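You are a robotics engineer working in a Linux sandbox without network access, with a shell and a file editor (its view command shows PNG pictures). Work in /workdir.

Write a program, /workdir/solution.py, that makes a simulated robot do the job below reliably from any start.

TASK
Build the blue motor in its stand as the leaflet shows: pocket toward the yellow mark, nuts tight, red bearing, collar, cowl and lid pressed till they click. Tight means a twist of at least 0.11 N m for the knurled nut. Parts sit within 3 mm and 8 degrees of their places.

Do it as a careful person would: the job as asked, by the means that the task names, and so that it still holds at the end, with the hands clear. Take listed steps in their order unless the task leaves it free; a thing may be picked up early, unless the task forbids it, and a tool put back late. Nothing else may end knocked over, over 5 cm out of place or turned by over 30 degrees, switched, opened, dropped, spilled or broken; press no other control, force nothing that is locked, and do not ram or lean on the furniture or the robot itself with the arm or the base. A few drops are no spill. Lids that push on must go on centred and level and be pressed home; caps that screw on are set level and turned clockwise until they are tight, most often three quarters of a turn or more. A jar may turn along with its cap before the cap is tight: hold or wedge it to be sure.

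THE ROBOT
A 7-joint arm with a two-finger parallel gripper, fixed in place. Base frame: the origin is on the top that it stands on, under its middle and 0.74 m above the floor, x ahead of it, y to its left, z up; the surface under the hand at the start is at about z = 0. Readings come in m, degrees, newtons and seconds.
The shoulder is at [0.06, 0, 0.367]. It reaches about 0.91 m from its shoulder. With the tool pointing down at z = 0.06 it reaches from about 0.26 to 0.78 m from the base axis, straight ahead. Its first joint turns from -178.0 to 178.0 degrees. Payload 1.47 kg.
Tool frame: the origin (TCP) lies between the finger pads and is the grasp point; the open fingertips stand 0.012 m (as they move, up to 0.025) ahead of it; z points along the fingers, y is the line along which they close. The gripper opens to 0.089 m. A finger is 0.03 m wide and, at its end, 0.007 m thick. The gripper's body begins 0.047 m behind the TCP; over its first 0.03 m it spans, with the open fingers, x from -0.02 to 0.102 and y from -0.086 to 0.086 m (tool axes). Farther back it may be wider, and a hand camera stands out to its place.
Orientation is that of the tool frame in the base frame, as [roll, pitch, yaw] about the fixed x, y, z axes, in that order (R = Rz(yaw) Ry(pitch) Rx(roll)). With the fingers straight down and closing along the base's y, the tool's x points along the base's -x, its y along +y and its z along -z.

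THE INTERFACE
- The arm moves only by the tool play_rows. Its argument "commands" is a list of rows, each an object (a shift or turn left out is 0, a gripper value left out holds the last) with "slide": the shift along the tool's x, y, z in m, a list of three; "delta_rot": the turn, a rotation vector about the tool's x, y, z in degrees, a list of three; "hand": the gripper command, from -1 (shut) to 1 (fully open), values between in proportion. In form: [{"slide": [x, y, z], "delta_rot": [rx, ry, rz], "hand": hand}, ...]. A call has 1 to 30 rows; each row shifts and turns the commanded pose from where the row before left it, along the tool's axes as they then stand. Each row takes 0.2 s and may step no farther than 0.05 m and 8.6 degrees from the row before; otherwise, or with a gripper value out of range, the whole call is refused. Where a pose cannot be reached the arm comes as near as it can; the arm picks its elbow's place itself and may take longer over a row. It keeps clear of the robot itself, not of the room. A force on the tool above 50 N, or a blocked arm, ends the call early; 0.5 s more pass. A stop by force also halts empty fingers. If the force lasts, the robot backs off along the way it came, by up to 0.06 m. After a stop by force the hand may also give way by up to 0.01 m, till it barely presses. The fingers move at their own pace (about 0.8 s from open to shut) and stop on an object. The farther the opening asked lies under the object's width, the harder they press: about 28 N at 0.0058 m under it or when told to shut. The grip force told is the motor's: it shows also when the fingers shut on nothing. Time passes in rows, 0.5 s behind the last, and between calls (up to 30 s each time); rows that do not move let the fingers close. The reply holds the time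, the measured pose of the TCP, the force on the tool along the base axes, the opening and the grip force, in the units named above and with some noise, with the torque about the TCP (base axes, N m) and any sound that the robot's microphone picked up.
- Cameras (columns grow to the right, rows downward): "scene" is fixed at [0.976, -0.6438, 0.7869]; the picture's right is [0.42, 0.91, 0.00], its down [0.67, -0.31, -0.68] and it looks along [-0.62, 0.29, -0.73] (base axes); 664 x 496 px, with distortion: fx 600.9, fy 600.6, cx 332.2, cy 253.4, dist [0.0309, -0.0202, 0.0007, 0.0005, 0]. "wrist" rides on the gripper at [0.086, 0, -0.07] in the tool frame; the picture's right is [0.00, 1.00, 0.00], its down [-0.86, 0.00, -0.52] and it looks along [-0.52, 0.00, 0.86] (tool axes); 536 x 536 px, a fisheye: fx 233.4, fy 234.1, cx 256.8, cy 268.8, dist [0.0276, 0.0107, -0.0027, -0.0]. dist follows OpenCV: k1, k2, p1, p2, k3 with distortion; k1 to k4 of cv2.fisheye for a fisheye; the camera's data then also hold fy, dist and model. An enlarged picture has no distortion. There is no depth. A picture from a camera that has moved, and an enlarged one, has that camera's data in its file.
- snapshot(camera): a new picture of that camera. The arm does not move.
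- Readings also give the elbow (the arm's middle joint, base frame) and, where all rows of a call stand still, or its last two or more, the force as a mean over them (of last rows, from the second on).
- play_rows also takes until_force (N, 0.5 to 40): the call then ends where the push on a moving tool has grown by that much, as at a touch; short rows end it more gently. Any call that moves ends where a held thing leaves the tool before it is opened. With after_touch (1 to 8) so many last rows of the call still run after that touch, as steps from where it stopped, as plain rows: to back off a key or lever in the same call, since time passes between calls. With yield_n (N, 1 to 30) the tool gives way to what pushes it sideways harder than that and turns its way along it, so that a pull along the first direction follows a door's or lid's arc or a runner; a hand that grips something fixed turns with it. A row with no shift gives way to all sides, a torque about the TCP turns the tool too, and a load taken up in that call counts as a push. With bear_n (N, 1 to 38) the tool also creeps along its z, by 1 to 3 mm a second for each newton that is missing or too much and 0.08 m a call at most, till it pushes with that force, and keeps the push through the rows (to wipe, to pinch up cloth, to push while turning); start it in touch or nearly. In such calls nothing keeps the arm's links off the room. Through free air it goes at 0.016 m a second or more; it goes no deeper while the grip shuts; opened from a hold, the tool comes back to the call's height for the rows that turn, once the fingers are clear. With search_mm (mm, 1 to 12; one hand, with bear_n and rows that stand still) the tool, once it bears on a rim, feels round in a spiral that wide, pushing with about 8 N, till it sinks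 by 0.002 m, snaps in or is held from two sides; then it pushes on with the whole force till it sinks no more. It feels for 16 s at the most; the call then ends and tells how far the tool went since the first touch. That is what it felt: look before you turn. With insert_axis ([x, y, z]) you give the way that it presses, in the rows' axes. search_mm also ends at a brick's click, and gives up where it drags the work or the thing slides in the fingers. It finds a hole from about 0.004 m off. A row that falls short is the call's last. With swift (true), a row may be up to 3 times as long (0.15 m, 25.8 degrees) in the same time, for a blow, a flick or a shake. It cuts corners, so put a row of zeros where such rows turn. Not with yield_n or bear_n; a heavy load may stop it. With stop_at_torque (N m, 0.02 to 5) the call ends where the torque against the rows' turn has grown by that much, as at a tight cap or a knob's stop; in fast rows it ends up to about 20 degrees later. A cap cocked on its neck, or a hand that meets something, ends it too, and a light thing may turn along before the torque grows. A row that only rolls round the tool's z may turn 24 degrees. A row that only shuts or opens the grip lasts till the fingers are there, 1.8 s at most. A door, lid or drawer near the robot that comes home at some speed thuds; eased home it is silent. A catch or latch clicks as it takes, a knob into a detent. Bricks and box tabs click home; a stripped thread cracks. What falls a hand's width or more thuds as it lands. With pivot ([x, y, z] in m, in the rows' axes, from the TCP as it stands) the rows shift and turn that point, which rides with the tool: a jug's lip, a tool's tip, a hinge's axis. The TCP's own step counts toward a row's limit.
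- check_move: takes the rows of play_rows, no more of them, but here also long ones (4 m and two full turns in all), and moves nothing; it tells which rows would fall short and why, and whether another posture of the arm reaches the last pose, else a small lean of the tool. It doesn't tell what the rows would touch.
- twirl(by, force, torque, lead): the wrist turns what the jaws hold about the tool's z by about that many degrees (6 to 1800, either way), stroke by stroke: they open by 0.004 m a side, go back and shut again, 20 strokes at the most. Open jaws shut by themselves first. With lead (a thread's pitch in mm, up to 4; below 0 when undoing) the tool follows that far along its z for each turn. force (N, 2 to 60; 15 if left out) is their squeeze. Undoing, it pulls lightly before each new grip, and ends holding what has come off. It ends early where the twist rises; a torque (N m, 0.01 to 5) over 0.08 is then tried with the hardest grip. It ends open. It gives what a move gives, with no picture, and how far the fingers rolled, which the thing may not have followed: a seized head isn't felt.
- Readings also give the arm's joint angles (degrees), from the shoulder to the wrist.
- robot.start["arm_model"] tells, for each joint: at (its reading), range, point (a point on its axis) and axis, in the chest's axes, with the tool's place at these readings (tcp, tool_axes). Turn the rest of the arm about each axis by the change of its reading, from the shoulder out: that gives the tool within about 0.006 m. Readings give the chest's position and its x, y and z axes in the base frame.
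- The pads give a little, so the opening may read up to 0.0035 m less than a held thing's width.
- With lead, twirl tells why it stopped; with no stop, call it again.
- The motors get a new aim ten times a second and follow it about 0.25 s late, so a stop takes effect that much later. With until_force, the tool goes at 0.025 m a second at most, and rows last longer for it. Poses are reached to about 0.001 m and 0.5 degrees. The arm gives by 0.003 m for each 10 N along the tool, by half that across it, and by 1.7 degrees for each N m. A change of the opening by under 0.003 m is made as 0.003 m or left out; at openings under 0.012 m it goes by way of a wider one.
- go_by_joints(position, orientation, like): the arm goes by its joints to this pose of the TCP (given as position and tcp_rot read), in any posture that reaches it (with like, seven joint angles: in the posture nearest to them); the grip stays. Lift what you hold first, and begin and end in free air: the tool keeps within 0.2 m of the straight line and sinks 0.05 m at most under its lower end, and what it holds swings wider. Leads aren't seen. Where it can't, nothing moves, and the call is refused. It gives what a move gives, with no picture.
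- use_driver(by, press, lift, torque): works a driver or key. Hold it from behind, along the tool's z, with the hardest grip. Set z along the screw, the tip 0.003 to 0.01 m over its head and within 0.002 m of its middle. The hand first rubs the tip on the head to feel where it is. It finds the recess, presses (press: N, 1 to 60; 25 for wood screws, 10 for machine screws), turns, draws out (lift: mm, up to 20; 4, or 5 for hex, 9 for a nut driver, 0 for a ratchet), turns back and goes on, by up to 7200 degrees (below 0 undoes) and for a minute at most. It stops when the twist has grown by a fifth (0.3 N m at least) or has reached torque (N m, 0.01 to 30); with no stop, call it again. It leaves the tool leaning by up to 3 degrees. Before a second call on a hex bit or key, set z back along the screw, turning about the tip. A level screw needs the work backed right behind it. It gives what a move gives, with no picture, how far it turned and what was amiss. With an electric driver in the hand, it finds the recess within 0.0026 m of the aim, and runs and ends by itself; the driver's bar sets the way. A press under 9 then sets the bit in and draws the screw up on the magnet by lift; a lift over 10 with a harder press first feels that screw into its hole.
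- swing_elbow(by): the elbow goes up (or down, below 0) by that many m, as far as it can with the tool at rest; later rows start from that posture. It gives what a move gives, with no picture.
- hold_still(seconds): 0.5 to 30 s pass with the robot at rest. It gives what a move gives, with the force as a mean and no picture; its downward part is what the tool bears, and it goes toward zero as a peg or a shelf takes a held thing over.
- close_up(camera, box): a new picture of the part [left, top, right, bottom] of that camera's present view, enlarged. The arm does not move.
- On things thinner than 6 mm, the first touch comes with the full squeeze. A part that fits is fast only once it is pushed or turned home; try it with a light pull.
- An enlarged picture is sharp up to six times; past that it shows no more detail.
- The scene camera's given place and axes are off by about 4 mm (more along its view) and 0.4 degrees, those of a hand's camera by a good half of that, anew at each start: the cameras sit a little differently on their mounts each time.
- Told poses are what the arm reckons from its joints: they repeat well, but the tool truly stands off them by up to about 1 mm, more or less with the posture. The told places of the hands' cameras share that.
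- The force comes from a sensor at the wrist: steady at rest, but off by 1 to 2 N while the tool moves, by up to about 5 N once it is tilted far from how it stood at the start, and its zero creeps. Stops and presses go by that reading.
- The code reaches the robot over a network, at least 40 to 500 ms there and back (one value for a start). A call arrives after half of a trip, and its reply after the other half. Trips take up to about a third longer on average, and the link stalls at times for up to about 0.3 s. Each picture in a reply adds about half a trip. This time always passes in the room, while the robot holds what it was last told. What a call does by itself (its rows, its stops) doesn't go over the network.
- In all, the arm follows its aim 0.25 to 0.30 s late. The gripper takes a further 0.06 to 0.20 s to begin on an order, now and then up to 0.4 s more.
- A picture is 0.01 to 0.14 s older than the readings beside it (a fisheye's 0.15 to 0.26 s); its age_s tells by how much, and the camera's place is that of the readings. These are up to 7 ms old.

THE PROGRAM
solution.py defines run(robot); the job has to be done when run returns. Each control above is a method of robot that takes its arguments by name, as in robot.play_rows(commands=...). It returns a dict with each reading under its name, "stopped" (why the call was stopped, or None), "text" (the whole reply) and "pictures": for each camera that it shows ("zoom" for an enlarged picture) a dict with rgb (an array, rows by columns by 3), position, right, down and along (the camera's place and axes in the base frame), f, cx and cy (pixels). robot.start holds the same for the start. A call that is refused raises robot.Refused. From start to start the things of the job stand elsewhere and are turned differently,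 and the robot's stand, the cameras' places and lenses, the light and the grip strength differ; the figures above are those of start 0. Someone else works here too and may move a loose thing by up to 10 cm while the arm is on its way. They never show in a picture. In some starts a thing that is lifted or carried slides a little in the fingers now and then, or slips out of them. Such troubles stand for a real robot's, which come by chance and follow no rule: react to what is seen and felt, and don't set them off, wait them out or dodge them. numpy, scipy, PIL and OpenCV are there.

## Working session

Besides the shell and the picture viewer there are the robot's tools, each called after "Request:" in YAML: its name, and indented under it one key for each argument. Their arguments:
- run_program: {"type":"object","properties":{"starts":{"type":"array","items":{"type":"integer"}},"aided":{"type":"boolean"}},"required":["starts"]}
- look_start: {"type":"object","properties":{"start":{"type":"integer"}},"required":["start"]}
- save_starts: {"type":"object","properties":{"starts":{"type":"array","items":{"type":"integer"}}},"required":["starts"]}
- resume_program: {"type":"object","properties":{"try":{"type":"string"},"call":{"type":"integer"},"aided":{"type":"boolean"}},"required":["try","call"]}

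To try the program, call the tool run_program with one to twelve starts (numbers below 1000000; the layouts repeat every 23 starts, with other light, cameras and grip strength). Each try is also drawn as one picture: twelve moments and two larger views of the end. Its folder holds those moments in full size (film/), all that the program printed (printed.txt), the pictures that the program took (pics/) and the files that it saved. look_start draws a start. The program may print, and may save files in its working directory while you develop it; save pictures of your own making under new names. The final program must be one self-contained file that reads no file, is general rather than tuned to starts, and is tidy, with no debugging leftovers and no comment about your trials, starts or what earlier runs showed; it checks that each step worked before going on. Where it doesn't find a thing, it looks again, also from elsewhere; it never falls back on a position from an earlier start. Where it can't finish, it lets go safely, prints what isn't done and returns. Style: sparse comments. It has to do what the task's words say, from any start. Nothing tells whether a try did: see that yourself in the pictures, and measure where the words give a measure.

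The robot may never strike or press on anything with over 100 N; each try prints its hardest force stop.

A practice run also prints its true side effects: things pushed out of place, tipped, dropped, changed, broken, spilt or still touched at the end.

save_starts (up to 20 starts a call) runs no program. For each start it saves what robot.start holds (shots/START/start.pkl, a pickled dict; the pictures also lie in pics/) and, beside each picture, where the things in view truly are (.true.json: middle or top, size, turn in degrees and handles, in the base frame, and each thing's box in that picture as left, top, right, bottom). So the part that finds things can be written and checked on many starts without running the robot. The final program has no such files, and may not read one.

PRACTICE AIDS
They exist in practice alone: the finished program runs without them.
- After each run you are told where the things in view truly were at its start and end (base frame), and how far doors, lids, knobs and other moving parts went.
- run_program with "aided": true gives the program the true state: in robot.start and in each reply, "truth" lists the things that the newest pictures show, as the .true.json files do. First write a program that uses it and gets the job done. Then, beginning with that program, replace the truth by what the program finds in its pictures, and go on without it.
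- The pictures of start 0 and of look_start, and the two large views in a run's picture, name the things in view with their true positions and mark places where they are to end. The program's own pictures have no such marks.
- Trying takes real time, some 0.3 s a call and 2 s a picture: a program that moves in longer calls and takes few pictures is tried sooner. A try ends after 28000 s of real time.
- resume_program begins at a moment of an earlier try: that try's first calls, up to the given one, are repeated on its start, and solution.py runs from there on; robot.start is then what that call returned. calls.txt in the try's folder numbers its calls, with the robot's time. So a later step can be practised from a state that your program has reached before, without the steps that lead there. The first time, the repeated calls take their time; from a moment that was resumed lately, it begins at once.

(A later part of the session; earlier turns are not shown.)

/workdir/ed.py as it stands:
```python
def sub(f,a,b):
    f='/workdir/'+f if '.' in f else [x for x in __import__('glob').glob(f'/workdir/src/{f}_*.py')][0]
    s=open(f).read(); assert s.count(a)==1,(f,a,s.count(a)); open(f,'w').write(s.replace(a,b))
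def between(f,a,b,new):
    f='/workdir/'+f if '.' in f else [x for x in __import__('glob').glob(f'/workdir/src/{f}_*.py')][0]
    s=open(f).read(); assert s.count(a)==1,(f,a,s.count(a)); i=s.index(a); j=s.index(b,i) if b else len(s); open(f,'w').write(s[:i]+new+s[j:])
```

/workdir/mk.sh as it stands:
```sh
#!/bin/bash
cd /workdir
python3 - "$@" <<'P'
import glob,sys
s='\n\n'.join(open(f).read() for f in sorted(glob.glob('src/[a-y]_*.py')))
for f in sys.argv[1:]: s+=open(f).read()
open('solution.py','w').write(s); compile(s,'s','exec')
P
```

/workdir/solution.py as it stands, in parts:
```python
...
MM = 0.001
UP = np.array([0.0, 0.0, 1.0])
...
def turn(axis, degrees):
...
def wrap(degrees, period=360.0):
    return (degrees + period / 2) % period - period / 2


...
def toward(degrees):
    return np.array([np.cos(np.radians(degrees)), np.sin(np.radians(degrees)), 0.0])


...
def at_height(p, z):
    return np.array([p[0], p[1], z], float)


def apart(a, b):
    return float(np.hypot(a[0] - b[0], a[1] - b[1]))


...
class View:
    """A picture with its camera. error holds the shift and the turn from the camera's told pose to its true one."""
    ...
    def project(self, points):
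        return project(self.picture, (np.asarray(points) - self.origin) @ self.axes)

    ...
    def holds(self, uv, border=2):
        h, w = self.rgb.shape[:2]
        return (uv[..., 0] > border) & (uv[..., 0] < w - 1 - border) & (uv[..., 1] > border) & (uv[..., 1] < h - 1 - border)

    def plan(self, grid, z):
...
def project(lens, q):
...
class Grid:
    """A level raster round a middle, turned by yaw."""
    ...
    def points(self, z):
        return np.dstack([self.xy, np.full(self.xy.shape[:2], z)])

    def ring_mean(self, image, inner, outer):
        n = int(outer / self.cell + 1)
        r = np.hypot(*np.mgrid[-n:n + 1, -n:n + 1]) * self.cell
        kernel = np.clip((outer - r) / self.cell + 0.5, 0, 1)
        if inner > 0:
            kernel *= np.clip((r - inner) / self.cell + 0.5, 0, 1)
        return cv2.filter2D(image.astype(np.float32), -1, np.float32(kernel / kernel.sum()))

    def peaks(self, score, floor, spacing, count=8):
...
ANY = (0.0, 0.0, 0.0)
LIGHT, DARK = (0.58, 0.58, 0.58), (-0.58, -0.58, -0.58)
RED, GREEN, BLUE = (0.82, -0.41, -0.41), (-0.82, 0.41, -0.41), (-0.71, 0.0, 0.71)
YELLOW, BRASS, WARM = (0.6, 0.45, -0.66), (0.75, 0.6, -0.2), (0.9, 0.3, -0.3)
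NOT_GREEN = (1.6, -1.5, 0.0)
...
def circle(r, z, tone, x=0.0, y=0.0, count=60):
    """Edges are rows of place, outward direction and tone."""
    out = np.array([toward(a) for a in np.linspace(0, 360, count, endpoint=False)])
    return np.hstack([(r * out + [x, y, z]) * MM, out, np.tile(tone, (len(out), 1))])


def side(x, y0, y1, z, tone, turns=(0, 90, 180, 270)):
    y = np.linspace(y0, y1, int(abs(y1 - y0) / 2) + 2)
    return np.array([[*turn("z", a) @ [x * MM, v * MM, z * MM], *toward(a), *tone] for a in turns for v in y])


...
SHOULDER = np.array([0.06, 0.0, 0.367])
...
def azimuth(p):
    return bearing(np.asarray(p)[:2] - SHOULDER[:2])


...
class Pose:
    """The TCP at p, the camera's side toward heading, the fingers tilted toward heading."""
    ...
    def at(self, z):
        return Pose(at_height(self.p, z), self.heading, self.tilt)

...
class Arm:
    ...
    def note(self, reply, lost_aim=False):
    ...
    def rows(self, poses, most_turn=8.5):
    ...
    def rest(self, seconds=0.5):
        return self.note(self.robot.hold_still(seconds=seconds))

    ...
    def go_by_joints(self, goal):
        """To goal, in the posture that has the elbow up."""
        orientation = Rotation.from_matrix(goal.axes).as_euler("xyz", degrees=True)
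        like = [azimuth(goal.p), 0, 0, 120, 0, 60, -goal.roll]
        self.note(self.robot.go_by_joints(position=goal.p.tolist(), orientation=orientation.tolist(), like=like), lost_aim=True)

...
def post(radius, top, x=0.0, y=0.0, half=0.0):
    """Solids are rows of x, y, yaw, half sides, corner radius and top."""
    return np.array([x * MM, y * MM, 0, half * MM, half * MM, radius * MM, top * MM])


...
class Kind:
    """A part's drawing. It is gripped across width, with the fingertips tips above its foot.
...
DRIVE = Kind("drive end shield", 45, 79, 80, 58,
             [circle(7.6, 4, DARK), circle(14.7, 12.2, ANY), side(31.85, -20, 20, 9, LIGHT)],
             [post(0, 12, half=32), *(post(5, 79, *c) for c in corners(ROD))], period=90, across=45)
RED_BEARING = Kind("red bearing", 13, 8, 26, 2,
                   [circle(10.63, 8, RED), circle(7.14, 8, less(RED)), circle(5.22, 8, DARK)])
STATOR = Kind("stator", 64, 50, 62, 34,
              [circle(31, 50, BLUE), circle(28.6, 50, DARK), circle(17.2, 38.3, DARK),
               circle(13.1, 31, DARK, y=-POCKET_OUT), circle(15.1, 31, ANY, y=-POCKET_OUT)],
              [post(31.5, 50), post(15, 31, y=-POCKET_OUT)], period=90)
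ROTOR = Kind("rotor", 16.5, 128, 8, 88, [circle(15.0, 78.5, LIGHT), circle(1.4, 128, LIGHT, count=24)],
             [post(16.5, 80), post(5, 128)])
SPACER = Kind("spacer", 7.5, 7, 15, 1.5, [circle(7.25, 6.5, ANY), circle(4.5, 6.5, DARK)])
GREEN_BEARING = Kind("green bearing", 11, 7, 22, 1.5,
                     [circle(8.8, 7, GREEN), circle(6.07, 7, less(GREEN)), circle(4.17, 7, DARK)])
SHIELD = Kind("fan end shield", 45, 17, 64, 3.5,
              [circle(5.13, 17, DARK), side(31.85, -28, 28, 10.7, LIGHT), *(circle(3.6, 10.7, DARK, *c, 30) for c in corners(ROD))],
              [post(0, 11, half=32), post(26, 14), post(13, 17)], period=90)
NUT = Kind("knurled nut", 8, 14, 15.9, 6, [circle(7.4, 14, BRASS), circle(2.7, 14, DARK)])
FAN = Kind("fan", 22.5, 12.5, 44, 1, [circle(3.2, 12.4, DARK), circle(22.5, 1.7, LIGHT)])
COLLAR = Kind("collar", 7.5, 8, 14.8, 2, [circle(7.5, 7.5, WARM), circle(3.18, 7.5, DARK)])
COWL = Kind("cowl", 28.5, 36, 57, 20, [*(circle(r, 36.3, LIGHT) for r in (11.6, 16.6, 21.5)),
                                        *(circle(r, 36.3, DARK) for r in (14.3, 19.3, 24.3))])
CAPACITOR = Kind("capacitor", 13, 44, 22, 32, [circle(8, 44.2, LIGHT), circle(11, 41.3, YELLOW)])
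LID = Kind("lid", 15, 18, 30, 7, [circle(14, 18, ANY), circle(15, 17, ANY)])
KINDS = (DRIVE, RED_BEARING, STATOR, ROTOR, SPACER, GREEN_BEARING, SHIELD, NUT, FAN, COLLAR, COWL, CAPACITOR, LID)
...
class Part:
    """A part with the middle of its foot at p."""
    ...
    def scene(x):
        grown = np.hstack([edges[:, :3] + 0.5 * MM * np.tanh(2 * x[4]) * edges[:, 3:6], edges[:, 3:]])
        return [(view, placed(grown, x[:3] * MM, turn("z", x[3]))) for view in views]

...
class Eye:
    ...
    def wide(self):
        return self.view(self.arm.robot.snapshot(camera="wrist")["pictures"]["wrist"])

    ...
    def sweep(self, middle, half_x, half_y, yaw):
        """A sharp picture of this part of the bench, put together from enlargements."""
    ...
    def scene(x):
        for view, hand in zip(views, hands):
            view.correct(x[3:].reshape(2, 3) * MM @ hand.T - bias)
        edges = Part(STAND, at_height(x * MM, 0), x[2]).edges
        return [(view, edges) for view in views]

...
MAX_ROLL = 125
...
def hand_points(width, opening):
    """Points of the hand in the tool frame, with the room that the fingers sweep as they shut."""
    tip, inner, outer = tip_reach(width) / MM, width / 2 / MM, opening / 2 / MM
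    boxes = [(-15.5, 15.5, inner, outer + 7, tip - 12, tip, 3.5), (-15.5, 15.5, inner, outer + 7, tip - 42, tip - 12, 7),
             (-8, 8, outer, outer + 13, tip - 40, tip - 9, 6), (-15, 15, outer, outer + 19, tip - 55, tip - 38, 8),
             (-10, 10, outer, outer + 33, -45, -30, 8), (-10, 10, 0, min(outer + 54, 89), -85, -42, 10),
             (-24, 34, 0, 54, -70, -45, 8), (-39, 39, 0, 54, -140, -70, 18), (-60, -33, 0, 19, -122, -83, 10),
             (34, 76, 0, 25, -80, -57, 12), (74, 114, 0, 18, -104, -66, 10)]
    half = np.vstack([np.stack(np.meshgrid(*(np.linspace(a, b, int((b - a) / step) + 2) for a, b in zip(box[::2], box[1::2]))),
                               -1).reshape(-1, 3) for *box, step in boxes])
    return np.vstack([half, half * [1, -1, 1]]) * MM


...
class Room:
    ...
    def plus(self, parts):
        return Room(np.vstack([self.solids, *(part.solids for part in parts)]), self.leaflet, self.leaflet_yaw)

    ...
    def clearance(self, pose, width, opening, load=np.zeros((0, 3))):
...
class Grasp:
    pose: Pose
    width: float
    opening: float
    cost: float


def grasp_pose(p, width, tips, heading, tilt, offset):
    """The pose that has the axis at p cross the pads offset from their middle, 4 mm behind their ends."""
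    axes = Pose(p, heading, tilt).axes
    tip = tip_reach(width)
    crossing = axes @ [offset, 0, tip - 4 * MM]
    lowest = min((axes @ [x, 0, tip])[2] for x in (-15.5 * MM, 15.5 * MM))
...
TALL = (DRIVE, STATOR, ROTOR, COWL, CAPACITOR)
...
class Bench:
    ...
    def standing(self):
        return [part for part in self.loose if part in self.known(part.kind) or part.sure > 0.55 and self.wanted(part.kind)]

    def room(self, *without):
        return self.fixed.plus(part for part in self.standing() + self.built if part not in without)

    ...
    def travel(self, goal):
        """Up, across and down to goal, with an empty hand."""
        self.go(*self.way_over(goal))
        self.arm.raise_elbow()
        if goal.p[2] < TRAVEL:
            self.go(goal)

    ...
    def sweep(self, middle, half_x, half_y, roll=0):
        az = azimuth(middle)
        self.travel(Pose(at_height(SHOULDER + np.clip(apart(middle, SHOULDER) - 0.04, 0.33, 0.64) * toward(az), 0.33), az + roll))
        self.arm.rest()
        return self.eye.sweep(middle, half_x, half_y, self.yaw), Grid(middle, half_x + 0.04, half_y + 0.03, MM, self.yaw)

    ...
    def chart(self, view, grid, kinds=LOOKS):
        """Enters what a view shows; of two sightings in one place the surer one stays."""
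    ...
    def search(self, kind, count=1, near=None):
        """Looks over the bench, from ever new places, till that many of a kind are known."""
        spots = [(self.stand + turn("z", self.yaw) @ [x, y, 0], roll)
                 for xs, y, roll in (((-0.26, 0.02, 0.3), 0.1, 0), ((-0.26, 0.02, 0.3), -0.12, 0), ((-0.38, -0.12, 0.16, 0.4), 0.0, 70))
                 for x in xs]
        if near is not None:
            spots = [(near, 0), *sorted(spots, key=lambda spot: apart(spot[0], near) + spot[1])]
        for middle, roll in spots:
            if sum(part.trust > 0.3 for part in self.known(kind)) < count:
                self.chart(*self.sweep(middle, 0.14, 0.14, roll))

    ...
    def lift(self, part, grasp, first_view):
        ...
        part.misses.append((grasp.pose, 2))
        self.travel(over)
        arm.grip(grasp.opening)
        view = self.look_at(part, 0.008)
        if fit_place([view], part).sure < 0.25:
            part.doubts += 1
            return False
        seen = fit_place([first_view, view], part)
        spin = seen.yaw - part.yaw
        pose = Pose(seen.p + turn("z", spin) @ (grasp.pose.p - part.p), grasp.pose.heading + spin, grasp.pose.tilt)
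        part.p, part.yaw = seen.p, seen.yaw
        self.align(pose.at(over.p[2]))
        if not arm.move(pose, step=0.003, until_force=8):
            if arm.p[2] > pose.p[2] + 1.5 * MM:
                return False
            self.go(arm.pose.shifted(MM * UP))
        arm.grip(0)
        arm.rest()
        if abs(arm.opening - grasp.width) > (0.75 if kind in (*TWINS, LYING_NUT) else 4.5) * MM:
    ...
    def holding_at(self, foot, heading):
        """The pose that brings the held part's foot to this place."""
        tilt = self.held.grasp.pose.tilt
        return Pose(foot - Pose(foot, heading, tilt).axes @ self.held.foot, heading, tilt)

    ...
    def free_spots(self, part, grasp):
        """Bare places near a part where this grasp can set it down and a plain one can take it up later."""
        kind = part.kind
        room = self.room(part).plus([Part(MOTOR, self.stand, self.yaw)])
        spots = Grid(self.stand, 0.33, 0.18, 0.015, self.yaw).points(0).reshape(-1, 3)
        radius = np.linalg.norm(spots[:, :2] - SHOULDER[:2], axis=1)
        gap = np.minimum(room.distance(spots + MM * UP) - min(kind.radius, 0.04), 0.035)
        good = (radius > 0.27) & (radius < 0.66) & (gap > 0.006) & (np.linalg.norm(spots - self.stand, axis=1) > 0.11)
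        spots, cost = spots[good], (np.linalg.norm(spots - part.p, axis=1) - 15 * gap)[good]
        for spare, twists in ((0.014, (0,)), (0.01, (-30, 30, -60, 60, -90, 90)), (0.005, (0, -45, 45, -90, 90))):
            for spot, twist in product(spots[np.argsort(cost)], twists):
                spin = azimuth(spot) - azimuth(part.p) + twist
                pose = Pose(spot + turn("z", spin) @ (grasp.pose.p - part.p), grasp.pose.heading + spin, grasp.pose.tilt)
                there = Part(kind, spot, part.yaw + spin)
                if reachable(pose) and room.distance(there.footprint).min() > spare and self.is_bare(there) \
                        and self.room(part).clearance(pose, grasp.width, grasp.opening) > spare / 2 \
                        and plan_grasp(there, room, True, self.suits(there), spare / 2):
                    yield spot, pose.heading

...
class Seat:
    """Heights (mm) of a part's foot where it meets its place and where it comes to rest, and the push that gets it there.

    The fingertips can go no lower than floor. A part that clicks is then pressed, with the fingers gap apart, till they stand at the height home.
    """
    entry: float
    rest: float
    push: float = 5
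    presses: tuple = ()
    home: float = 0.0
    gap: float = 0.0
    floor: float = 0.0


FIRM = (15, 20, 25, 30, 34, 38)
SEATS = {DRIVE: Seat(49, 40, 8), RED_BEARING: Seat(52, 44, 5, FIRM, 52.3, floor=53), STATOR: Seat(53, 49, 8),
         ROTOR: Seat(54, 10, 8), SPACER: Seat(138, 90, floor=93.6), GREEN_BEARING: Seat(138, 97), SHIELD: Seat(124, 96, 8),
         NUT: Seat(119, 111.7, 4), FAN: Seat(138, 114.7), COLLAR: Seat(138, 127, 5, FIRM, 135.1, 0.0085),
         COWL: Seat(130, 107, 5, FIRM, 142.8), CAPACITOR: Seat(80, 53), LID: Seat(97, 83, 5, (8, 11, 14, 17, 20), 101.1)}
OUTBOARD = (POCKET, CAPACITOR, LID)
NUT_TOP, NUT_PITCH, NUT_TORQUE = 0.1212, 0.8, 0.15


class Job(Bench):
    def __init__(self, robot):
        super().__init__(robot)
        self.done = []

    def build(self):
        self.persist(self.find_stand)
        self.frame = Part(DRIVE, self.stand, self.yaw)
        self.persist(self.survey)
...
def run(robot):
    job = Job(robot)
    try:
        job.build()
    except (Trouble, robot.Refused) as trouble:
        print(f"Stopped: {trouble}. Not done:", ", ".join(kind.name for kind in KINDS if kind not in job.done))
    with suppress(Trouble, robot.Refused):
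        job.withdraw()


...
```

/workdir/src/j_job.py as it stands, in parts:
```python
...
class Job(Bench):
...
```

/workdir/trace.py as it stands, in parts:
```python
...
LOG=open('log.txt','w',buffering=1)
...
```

```bash
cd /workdir && awk 'length>120 {print substr(FILENAME,5,1)":"FNR":"length": "$0}' src/*.py | cut -c1-175
```

```text
b:16:121:     return np.minimum(rgb * (gain + burnt * (gain.max() - gain)), (rgb * gain).max(-1, keepdims=True)).astype(np.float32)
b:44:124:         return (uv[..., 0] > border) & (uv[..., 0] < w - 1 - border) & (uv[..., 1] > border) & (uv[..., 1] < h - 1 - border)
b:105:133:     return View(dict(rgb=rgb, position=origin, right=right, down=down, along=-UP, f=origin[2] / grid.cell, cx=cx, cy=cy), np.ones(3))
d:114:124:         return "would fall short" not in self.robot.check_move(commands=self.rows(poses[::-1 - len(poses) // 30][::-1], 90))
d:142:128:         self.note(self.robot.go_by_joints(position=goal.p.tolist(), orientation=orientation.tolist(), like=like), lost_aim=True)
e:32:122:         self.radius, self.height, self.width, self.tips = np.array([self.radius, self.height, self.width, self.tips]) * MM
e:40:123:     edges = [side(half, -0.8 * r, 0.8 * r, thick, NOT_GREEN, (a,)) for r, a in ((profile[0][2], 0), (profile[-1][2], 180))]
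e:43:123:         edges += [side(r, s * (half - low - 1), s * (half - high + 1), thick, NOT_GREEN, (180 + 90 * s,)) for s in (-1, 1)]
e:45:126:     return Kind(kind.name, np.hypot(half, profile[0][2]), 2 * thick, 2 * grip, 1, [*edges, *marks], solids, 360, upright=kind)
e:65:132:               [circle(5.13, 17, DARK), side(31.85, -28, 28, 10.7, LIGHT), *(circle(3.6, 10.7, DARK, *c, 30) for c in corners(ROD))],
e:76:126: LYING_NUT = lying(NUT, [(0, 3.3, 5.9), (3.3, 14, 7.95)], [side(3.7, s * 6.5, s * 7.5, 8, NOT_GREEN, (0, 0)) for s in (-1, 1)])
e:79:127: MOTOR = Kind("motor", 64, 145, 0, 0, [circle(1, 0, ANY)], [post(3, 120, half=32), post(29, 146), post(15, 100, y=-POCKET_OUT)])
e:82:122: STAND = Kind("stand", 93, 49, 0, 0, [circle(12, 40, DARK), side(39.85, -14, 14, 40, WARM), side(65.7, -45, 45, 5.2, BLUE),
f:58:122:     score = grid.ring_mean(wood, 0.015, 0.038) - grid.ring_mean(wood, 0.062, 0.075) - 0.5 * grid.ring_mean(wood, 0, 0.008)
f:87:122:         return np.concatenate([(view.project(edges[::5, :3]) - uv).ravel() for (view, edges), uv in zip(scene(x), spots)])
g:10:121:     boxes = [(-15.5, 15.5, inner, outer + 7, tip - 12, tip, 3.5), (-15.5, 15.5, inner, outer + 7, tip - 42, tip - 12, 7),
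g:15:127:     half = np.vstack([np.stack(np.meshgrid(*(np.linspace(a, b, int((b - a) / step) + 2) for a, b in zip(box[::2], box[1::2]))),
g:41:128:     aside = np.hypot(np.maximum(np.abs(dx * cos + dy * sin) - s[:, 3], 0), np.maximum(np.abs(dy * cos - dx * sin) - s[:, 4], 0))
g:69:134:         links = np.vstack([np.linspace(pose.p - 0.16 * pose.axes[:, 2], end, 5), np.linspace(joint, 0.6 * joint + 0.4 * SHOULDER, 8)])
g:101:128:         choices.append((cost + abs(wrap(heading - az)) / 60 + (gap < 0.01), kind.tips, heading, tilt, offset, kind.width + gap))
g:122:134:             holds = [(cost, tips, heading, kind.width) for cost, tips in ((0, MM), (2, kind.height - 5 * MM)) for heading in headings]
g:143:133:             cost += sum(price for miss, price in part.misses if abs(wrap(miss.heading - heading)) < 15 and abs(miss.tilt - tilt) < 5)
h:8:123:     GREEN_BEARING: [("green", 7, 6.8, 8.1, 1), ("green", 7, 0, 4, 0), ("green", 7, 10, 14, 0), ("white", 7, 9.4, 10.4, 1)],
h:67:130:         turned = (best_place(view, replace(rough, yaw=rough.yaw + a), 3 * MM, 0.75 * MM, range(-4, 5)) for a in range(0, 360, 90))
h:85:121:         for like, xy in grid.peaks(score, 0.12, max(0.012, 0.7 * kind.radius), 10 if kind is NUT or kind.upright else 4):
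i:27:133:         return (4 if kind is NUT else 1) - sum(part.kind is kind for part in self.built) - bool(self.held and self.held.kind is kind)
i:35:124:         return [part for part in self.loose if part in self.known(part.kind) or part.sure > 0.55 and self.wanted(part.kind)]
i:59:125:         load = np.vstack([disc[np.linalg.norm(disc, axis=1) <= held.kind.radius], np.linspace(0, held.kind.height * UP, 12)])
i:63:122:         z = [next((z for z in heights if room.clearance(pose.at(z), arm.opening, arm.opening, load) > 0.014), heights[-1])
i:111:130:         self.travel(Pose(at_height(SHOULDER + np.clip(apart(middle, SHOULDER) - 0.04, 0.33, 0.64) * toward(az), 0.33), az + roll))
i:113:121:         return self.eye.sweep(middle, half_x, half_y, self.yaw), Grid(middle, half_x + 0.04, half_y + 0.03, MM, self.yaw)
i:134:123:             rivals = [old for old in self.loose if apart(old.p, part.p) < 0.4 * (old.kind.width + part.kind.width) + 0.002]
i:147:136:                  for xs, y, roll in (((-0.26, 0.02, 0.3), 0.1, 0), ((-0.26, 0.02, 0.3), -0.12, 0), ((-0.38, -0.12, 0.16, 0.4), 0.0, 70))
i:178:129:         self.chart(self.eye.wide(), Grid((part.p + self.stand) / 2, *(np.abs(part.p - self.stand)[:2] / 2 + 0.15), 2 * MM), TALL)
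i:251:121:                 pose = Pose(spot + turn("z", spin) @ (grasp.pose.p - part.p), grasp.pose.heading + spin, grasp.pose.tilt)
i:260:131:         return lambda heading: part.kind is not STATOR or abs(wrap(self.yaw + heading - part.yaw - azimuth(self.stand))) < MAX_ROLL
i:266:123:         for spot, heading in self.free_spots(part, replace(held.grasp, pose=self.holding_at(self.foot, arm.pose.heading))):
i:277:126:         """Gives the lying part in the hand a quarter turn and sets it on its foot, or lets it down as far as the hand can."""
i:343:122:                 room = motor.plus(other for other in self.standing() if other is not part and other.kind not in KINDS[:k])
j:3:122:     """Heights (mm) of a part's foot where it meets its place and where it comes to rest, and the push that gets it there.
j:5:146:     The fingertips can go no lower than floor. A part that clicks is then pressed, with the fingers gap apart, till they stand at the height home.
j:18:123:          ROTOR: Seat(54, 10, 8), SPACER: Seat(138, 90, floor=93.6), GREEN_BEARING: Seat(138, 97), SHIELD: Seat(124, 96, 8),
j:20:121:          COWL: Seat(130, 107, 5, FIRM, 142.8), CAPACITOR: Seat(80, 53), LID: Seat(97, 83, 5, (8, 11, 14, 17, 20), 101.1)}
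```

```bash
cd /workdir && python3 - <<'E'
from ed import *
sub('b','''    return np.minimum(rgb * (gain + burnt * (gain.max() - gain)), (rgb * gain).max(-1, keepdims=True)).astype(np.float32)''',
'''    brightest = (rgb * gain).max(-1, keepdims=True)
    return np.minimum(rgb * (gain + burnt * (gain.max() - gain)), brightest).astype(np.float32)''')
sub('b','''        h, w = self.rgb.shape[:2]
        return (uv[..., 0] > border) & (uv[..., 0] < w - 1 - border) & (uv[..., 1] > border) & (uv[..., 1] < h - 1 - border)''',
'''        h, w = self.rgb.shape[:2]
        u, v = uv[..., 0], uv[..., 1]
        return (u > border) & (u < w - 1 - border) & (v > border) & (v < h - 1 - border)''')
sub('b','''    return View(dict(rgb=rgb, position=origin, right=right, down=down, along=-UP, f=origin[2] / grid.cell, cx=cx, cy=cy), np.ones(3))''',
'''    picture = dict(rgb=rgb, position=origin, right=right, down=down, along=-UP, f=origin[2] / grid.cell, cx=cx, cy=cy)
    return View(picture, np.ones(3))''')
sub('d','''        return "would fall short" not in self.robot.check_move(commands=self.rows(poses[::-1 - len(poses) // 30][::-1], 90))''',
'''        rows = self.rows(poses[::-1 - len(poses) // 30][::-1], most_turn=90)
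        return "would fall short" not in self.robot.check_move(commands=rows)''')
sub('d','''        self.note(self.robot.go_by_joints(position=goal.p.tolist(), orientation=orientation.tolist(), like=like), lost_aim=True)''',
'''        reply = self.robot.go_by_joints(position=goal.p.tolist(), orientation=orientation.tolist(), like=like)
        self.note(reply, lost_aim=True)''')
sub('e','''        self.radius, self.height, self.width, self.tips = np.array([self.radius, self.height, self.width, self.tips]) * MM''',
'''        sizes = np.array([self.radius, self.height, self.width, self.tips])
        self.radius, self.height, self.width, self.tips = sizes * MM''')
sub('e','''    edges = [side(half, -0.8 * r, 0.8 * r, thick, NOT_GREEN, (a,)) for r, a in ((profile[0][2], 0), (profile[-1][2], 180))]
    solids = []
    for low, high, r in profile:
        edges += [side(r, s * (half - low - 1), s * (half - high + 1), thick, NOT_GREEN, (180 + 90 * s,)) for s in (-1, 1)]
        solids.append(np.array([half - (low + high) / 2, 0, 0, (high - low) / 2, r, 0, thick + r]) * MM)
    return Kind(kind.name, np.hypot(half, profile[0][2]), 2 * thick, 2 * grip, 1, [*edges, *marks], solids, 360, upright=kind)''',
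'''    foot, head = profile[0][2], profile[-1][2]
    edges = [side(half, -0.8 * r, 0.8 * r, thick, NOT_GREEN, (a,)) for r, a in ((foot, 0), (head, 180))]
    solids = []
    for low, high, r in profile:
        for s in (-1, 1):
            edges.append(side(r, s * (half - low - 1), s * (half - high + 1), thick, NOT_GREEN, (180 + 90 * s,)))
        solids.append(np.array([half - (low + high) / 2, 0, 0, (high - low) / 2, r, 0, thick + r]) * MM)
    return Kind(kind.name, np.hypot(half, foot), 2 * thick, 2 * grip, 1, [*edges, *marks], solids, 360, upright=kind)''')
sub('e','''side(31.85, -28, 28, 10.7, LIGHT), *(circle''','''side(31.85, -28, 28, 10.7, LIGHT),
               *(circle''')
sub('e','''(3.3, 14, 7.95)], [side(3.7''','''(3.3, 14, 7.95)],
                  [side(3.7''')
sub('e','''[circle(1, 0, ANY)], [post(3, 120''','''[circle(1, 0, ANY)],
             [post(3, 120''')
sub('e','''STAND = Kind("stand", 93, 49, 0, 0, [circle(12, 40, DARK), side(39.85, -14, 14, 40, WARM), side(65.7, -45, 45, 5.2, BLUE),
                                     *(circle''','''STAND = Kind("stand", 93, 49, 0, 0,
             [circle(12, 40, DARK), side(39.85, -14, 14, 40, WARM), side(65.7, -45, 45, 5.2, BLUE),
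              *(circle''')
sub('f','''    score = grid.ring_mean(wood, 0.015, 0.038) - grid.ring_mean(wood, 0.062, 0.075) - 0.5 * grid.ring_mean(wood, 0, 0.008)
    return grid.peaks(score, 0.2, 0.07, 3)''','''    hole, block, beyond = (grid.ring_mean(wood, *radii) for radii in ((0, 0.008), (0.015, 0.038), (0.062, 0.075)))
    return grid.peaks(block - beyond - 0.5 * hole, 0.2, 0.07, 3)''')
sub('f','''        return np.concatenate([(view.project(edges[::5, :3]) - uv).ravel() for (view, edges), uv in zip(scene(x), spots)])''',
'''        return np.ravel([view.project(edges[::5, :3]) - uv for (view, edges), uv in zip(scene(x), spots)])''')
between('g','''    boxes = [(-15.5''','''    return np.vstack([half''','''    boxes = [(-15.5, 15.5, inner, outer + 7, tip - 12, tip, 3.5),
             (-15.5, 15.5, inner, outer + 7, tip - 42, tip - 12, 7),
             (-8, 8, outer, outer + 13, tip - 40, tip - 9, 6), (-15, 15, outer, outer + 19, tip - 55, tip - 38, 8),
             (-10, 10, outer, outer + 33, -45, -30, 8), (-10, 10, 0, min(outer + 54, 89), -85, -42, 10),
             (-24, 34, 0, 54, -70, -45, 8), (-39, 39, 0, 54, -140, -70, 18), (-60, -33, 0, 19, -122, -83, 10),
             (34, 76, 0, 25, -80, -57, 12), (74, 114, 0, 18, -104, -66, 10)]
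    half = np.array([point for *box, step in boxes for point in product(
        *(np.linspace(a, b, int((b - a) / step) + 2) for a, b in zip(box[::2], box[1::2])))])
''')
sub('g','''    aside = np.hypot(np.maximum(np.abs(dx * cos + dy * sin) - s[:, 3], 0), np.maximum(np.abs(dy * cos - dx * sin) - s[:, 4], 0))
    return np.hypot(np.maximum(aside - s[:, 5], 0), np.maximum(points[:, None, 2] - s[:, 6], 0)).min(1, initial=0.08)''',
'''    x, y = np.abs(dx * cos + dy * sin) - s[:, 3], np.abs(dy * cos - dx * sin) - s[:, 4]
    aside = np.hypot(np.maximum(x, 0), np.maximum(y, 0)) - s[:, 5]
    return np.hypot(np.maximum(aside, 0), np.maximum(points[:, None, 2] - s[:, 6], 0)).min(1, initial=0.08)''')
sub('g','''end, 5), np.linspace(joint''','''end, 5),
                           np.linspace(joint''')
sub('g','''        choices.append((cost + abs(wrap(heading - az)) / 60 + (gap < 0.01), kind.tips, heading, tilt, offset, kind.width + gap))''',
'''        cost += abs(wrap(heading - az)) / 60 + (gap < 0.01)
        choices.append((cost, kind.tips, heading, tilt, offset, kind.width + gap))''')
sub('g','''            holds = [(cost, tips, heading, kind.width) for cost, tips in ((0, MM), (2, kind.height - 5 * MM)) for heading in headings]''',
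'''            holds = [(cost, tips, heading, kind.width)
                     for cost, tips in ((0, MM), (2, kind.height - 5 * MM)) for heading in headings]''')
sub('g','''part.misses if abs(wrap(miss''','''part.misses
                        if abs(wrap(miss''')
sub('h','''("green", 7, 10, 14, 0), ("white", 7, 9.4''','''("green", 7, 10, 14, 0),
                    ("white", 7, 9.4''')
sub('h','''range(-4, 5)) for a in range(0, 360, 90))''','''range(-4, 5))
                  for a in range(0, 360, 90))''')
sub('h','''        for like, xy in grid.peaks(score, 0.12, max(0.012, 0.7 * kind.radius), 10 if kind is NUT or kind.upright else 4):''',
'''        count = 10 if kind is NUT or kind.upright else 4
        for like, xy in grid.peaks(score, 0.12, max(0.012, 0.7 * kind.radius), count):''')
sub('i','''        return (4 if kind is NUT else 1) - sum(part.kind is kind for part in self.built) - bool(self.held and self.held.kind is kind)''',
'''        return (4 if kind is NUT else 1) - sum(part.kind is kind for part in [*self.built, self.held] if part)''')
sub('i','''        return [part for part in self.loose if part in self.known''','''        return [part for part in self.loose
                if part in self.known''')
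sub('i','''        load = np.vstack([disc[np.linalg.norm(disc, axis=1) <= held.kind.radius], np.linspace(0, held.kind.height * UP, 12)])
        load = held.foot + load @ goal.axes
''','''        disc = disc[np.linalg.norm(disc, axis=1) <= held.kind.radius]
        load = held.foot + np.vstack([disc, np.linspace(0, held.kind.height * UP, 12)]) @ goal.axes
''')
sub('i','''        z = [next((z for z in heights if room.clearance(pose.at(z), arm.opening, arm.opening, load) > 0.014), heights[-1])
             for pose in way] + [goal.p[2]]
''','''
        def lowest(pose):
            clear = (z for z in heights if room.clearance(pose.at(z), arm.opening, arm.opening, load) > 0.014)
            return next(clear, heights[-1])

        z = [*map(lowest, way), goal.p[2]]
''')
sub('i','''        az = azimuth(middle)
        self.travel(Pose(at_height(SHOULDER + np.clip(apart(middle, SHOULDER) - 0.04, 0.33, 0.64) * toward(az), 0.33), az + roll))
        self.arm.rest()
        return self.eye.sweep(middle, half_x, half_y, self.yaw), Grid(middle, half_x + 0.04, half_y + 0.03, MM, self.yaw)''',
'''        az, r = azimuth(middle), np.clip(apart(middle, SHOULDER) - 0.04, 0.33, 0.64)
        self.travel(Pose(at_height(SHOULDER + r * toward(az), 0.33), az + roll))
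        self.arm.rest()
        view = self.eye.sweep(middle, half_x, half_y, self.yaw)
        return view, Grid(middle, half_x + 0.04, half_y + 0.03, MM, self.yaw)''')
sub('i','''            rivals = [old for old in self.loose if apart(old.p, part.p) < 0.4''','''            rivals = [old for old in self.loose
                      if apart(old.p, part.p) < 0.4''')
between('i','''        spots = [(self.stand + turn("z", self.yaw) @ [x, y, 0], roll)''','''        if near is not None''','''        lines = ((-0.26, 0.02, 0.3), 0.1, 0), ((-0.26, 0.02, 0.3), -0.12, 0), ((-0.38, -0.12, 0.16, 0.4), 0.0, 70)
        spots = [(self.stand + turn("z", self.yaw) @ [x, y, 0], roll) for xs, y, roll in lines for x in xs]
''')
sub('i','''        self.chart(self.eye.wide(), Grid((part.p + self.stand) / 2, *(np.abs(part.p - self.stand)[:2] / 2 + 0.15), 2 * MM), TALL)''',
'''        half_x, half_y = np.abs(part.p - self.stand)[:2] / 2 + 0.15
        self.chart(self.eye.wide(), Grid((part.p + self.stand) / 2, half_x, half_y, 2 * MM), TALL)''')
sub('i','''                pose = Pose(spot + turn("z", spin) @ (grasp.pose.p - part.p), grasp.pose.heading + spin, grasp.pose.tilt)
                there = Part(kind, spot, part.yaw + spin)
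''','''                there = Part(kind, spot, part.yaw + spin)
                pose = grasp.following(part, there)
''')
sub('i','''        spin = seen.yaw - part.yaw
        pose = Pose(seen.p + turn("z", spin) @ (grasp.pose.p - part.p), grasp.pose.heading + spin, grasp.pose.tilt)
''','''        pose = grasp.following(part, seen)
''')
sub('g','''    cost: float

''','''    cost: float

    def following(self, part, moved):
        """The pose of this grasp on a part once that has moved."""
        spin = moved.yaw - part.yaw
        return Pose(moved.p + turn("z", spin) @ (self.pose.p - part.p), self.pose.heading + spin, self.pose.tilt)

''')
sub('i','''        return lambda heading: part.kind is not STATOR or abs(wrap(self.yaw + heading - part.yaw - azimuth(self.stand))) < MAX_ROLL''',
'''        spin = self.yaw - part.yaw - azimuth(self.stand)
        return lambda heading: part.kind is not STATOR or abs(wrap(heading + spin)) < MAX_ROLL''')
sub('i','''        for spot, heading in self.free_spots(part, replace(held.grasp, pose=self.holding_at(self.foot, arm.pose.heading))):''',
'''        grasp = replace(held.grasp, pose=self.holding_at(self.foot, arm.pose.heading))
        for spot, heading in self.free_spots(part, grasp):''')
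sub('i','''"""Gives the lying part in the hand a quarter turn and sets it on its foot, or lets it down as far as the hand can."""''',
'''"""Gives the lying part in the hand a quarter turn and lets it down on its foot, as far as the hand can."""''')
sub('i','''                room = motor.plus(other for other in self.standing() if other is not part and other.kind not in KINDS[:k])''',
'''                room = motor.plus(other for other in self.standing()
                                  if other is not part and other.kind not in KINDS[:k])''')
between('j','''    """Heights (mm) of''','''    entry: float''','''    """Heights (mm) of a part's foot where it meets its place and where it rests, and the push that gets it there.

    The fingertips can go no lower than floor. A part that clicks is then pressed, with the fingers gap apart,
    till they stand at the height home.
    """
''')
between('j','''SEATS = {''','''OUTBOARD''','''SEATS = {
    DRIVE: Seat(49, 40, 8),
    RED_BEARING: Seat(52, 44, presses=FIRM, home=52.3, floor=53),
    STATOR: Seat(53, 49, 8),
    ROTOR: Seat(54, 10, 8),
    SPACER: Seat(138, 90, floor=93.6),
    GREEN_BEARING: Seat(138, 97),
    SHIELD: Seat(124, 96, 8),
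    NUT: Seat(119, 111.7, 4),
    FAN: Seat(138, 114.7),
    COLLAR: Seat(138, 127, presses=FIRM, home=135.1, gap=0.0085),
    COWL: Seat(130, 107, presses=FIRM, home=142.8),
    CAPACITOR: Seat(80, 53),
    LID: Seat(97, 83, presses=(8, 11, 14, 17, 20), home=101.1),
}
''')
sub('j','''    except (Trouble, robot.Refused) as trouble:''','''    except Exception as trouble:''')
E
awk 'length>120 {print substr(FILENAME,5,1)":"FNR":"length": "$0}' src/*.py | cut -c1-175
cat > unused.py <<'E'
import ast,re,collections
s=open('solution.py').read(); t=ast.parse(s)
names=set()
for n in ast.walk(t):
    if isinstance(n,(ast.FunctionDef,ast.ClassDef)): names.add(n.name)
    elif isinstance(n,ast.Name) and isinstance(n.ctx,ast.Store): names.add(n.id)
    elif isinstance(n,ast.Attribute) and isinstance(n.ctx,ast.Store): names.add(n.attr)
    elif isinstance(n,ast.alias): names.add(n.asname or n.name)
    elif isinstance(n,ast.arg): names.add(n.arg)
c=collections.Counter(re.findall(r'\w+',s))
print([n for n in names if c[n]<2])
for f in ast.walk(t):
    if isinstance(f,ast.FunctionDef):
        st={n.id for n in ast.walk(f) if isinstance(n,ast.Name) and isinstance(n.ctx,ast.Store)}|{a.arg for a in f.args.args}
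        ld={n.id for n in ast.walk(f) if isinstance(n,ast.Name) and isinstance(n.ctx,ast.Load)}
        if st-ld-{'_'}: print(f.name,st-ld-{'_'})
E
./mk.sh; python3 unused.py; head -20 t27.py
```

```text
['run', '__post_init__']
from rec import *
KN={'drive':DRIVE,'stator':STATOR,'rotor':ROTOR,'spacer':SPACER,'green':GREEN_BEARING,'shield':SHIELD,'fan':FAN,'cap':CAPACITOR,'red':RED_BEARING,'nut':NUT,'collar':COLLAR,'cowl':COWL,'lid':LID}
for a in sys.argv[1:]:
    r,s=map(int,a.split(':')); b=Bench.__new__(Bench); b.loose=[]; b.built=[]; b.held=None
    b.stand,b.yaw,_,_,b.fixed=cal(r,s)
    for sw in sweeps(r,s): b.chart(*sw)
    T=[(KN[SH[t['name']]],np.array(t['centre'])) for t in things(s) if t['name'] in SH]; out=[]; used=[]
    for k,p in T:
        m=[x for x in b.loose if x.kind is k and apart(x.p,p)<0.02]; used+=m
        if not m or m[0].sure<0.7 or m[0] not in b.known(k): out.append(f'{k.name[-6:]}:{m[0].sure if m else 0:.2f}')
    print(s,*out,'| extra',*[f'{x.kind.name[-6:]}:{x.sure:.2f}' for x in b.loose if x not in used and x.kind is not REST])
```

```bash
cd /workdir && cat >> trace.py <<'E'
_build=Job.build
def build(s):
    try: _build(s)
    except Exception: traceback.print_exc(file=LOG); raise
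Job.build=build
E
./mk.sh trace.py; sed -i 's/b.built=\[\]; b.held=None/b.built=[]; b.held=None; b.fallen=set()/' t27.py; timeout 500 python3 t27.py 44:200 44:203 2>&1 | tail -5
```

```text
200 rotor:0.54 lid:0.61 | extra
203 lid:0.54 | extra
```

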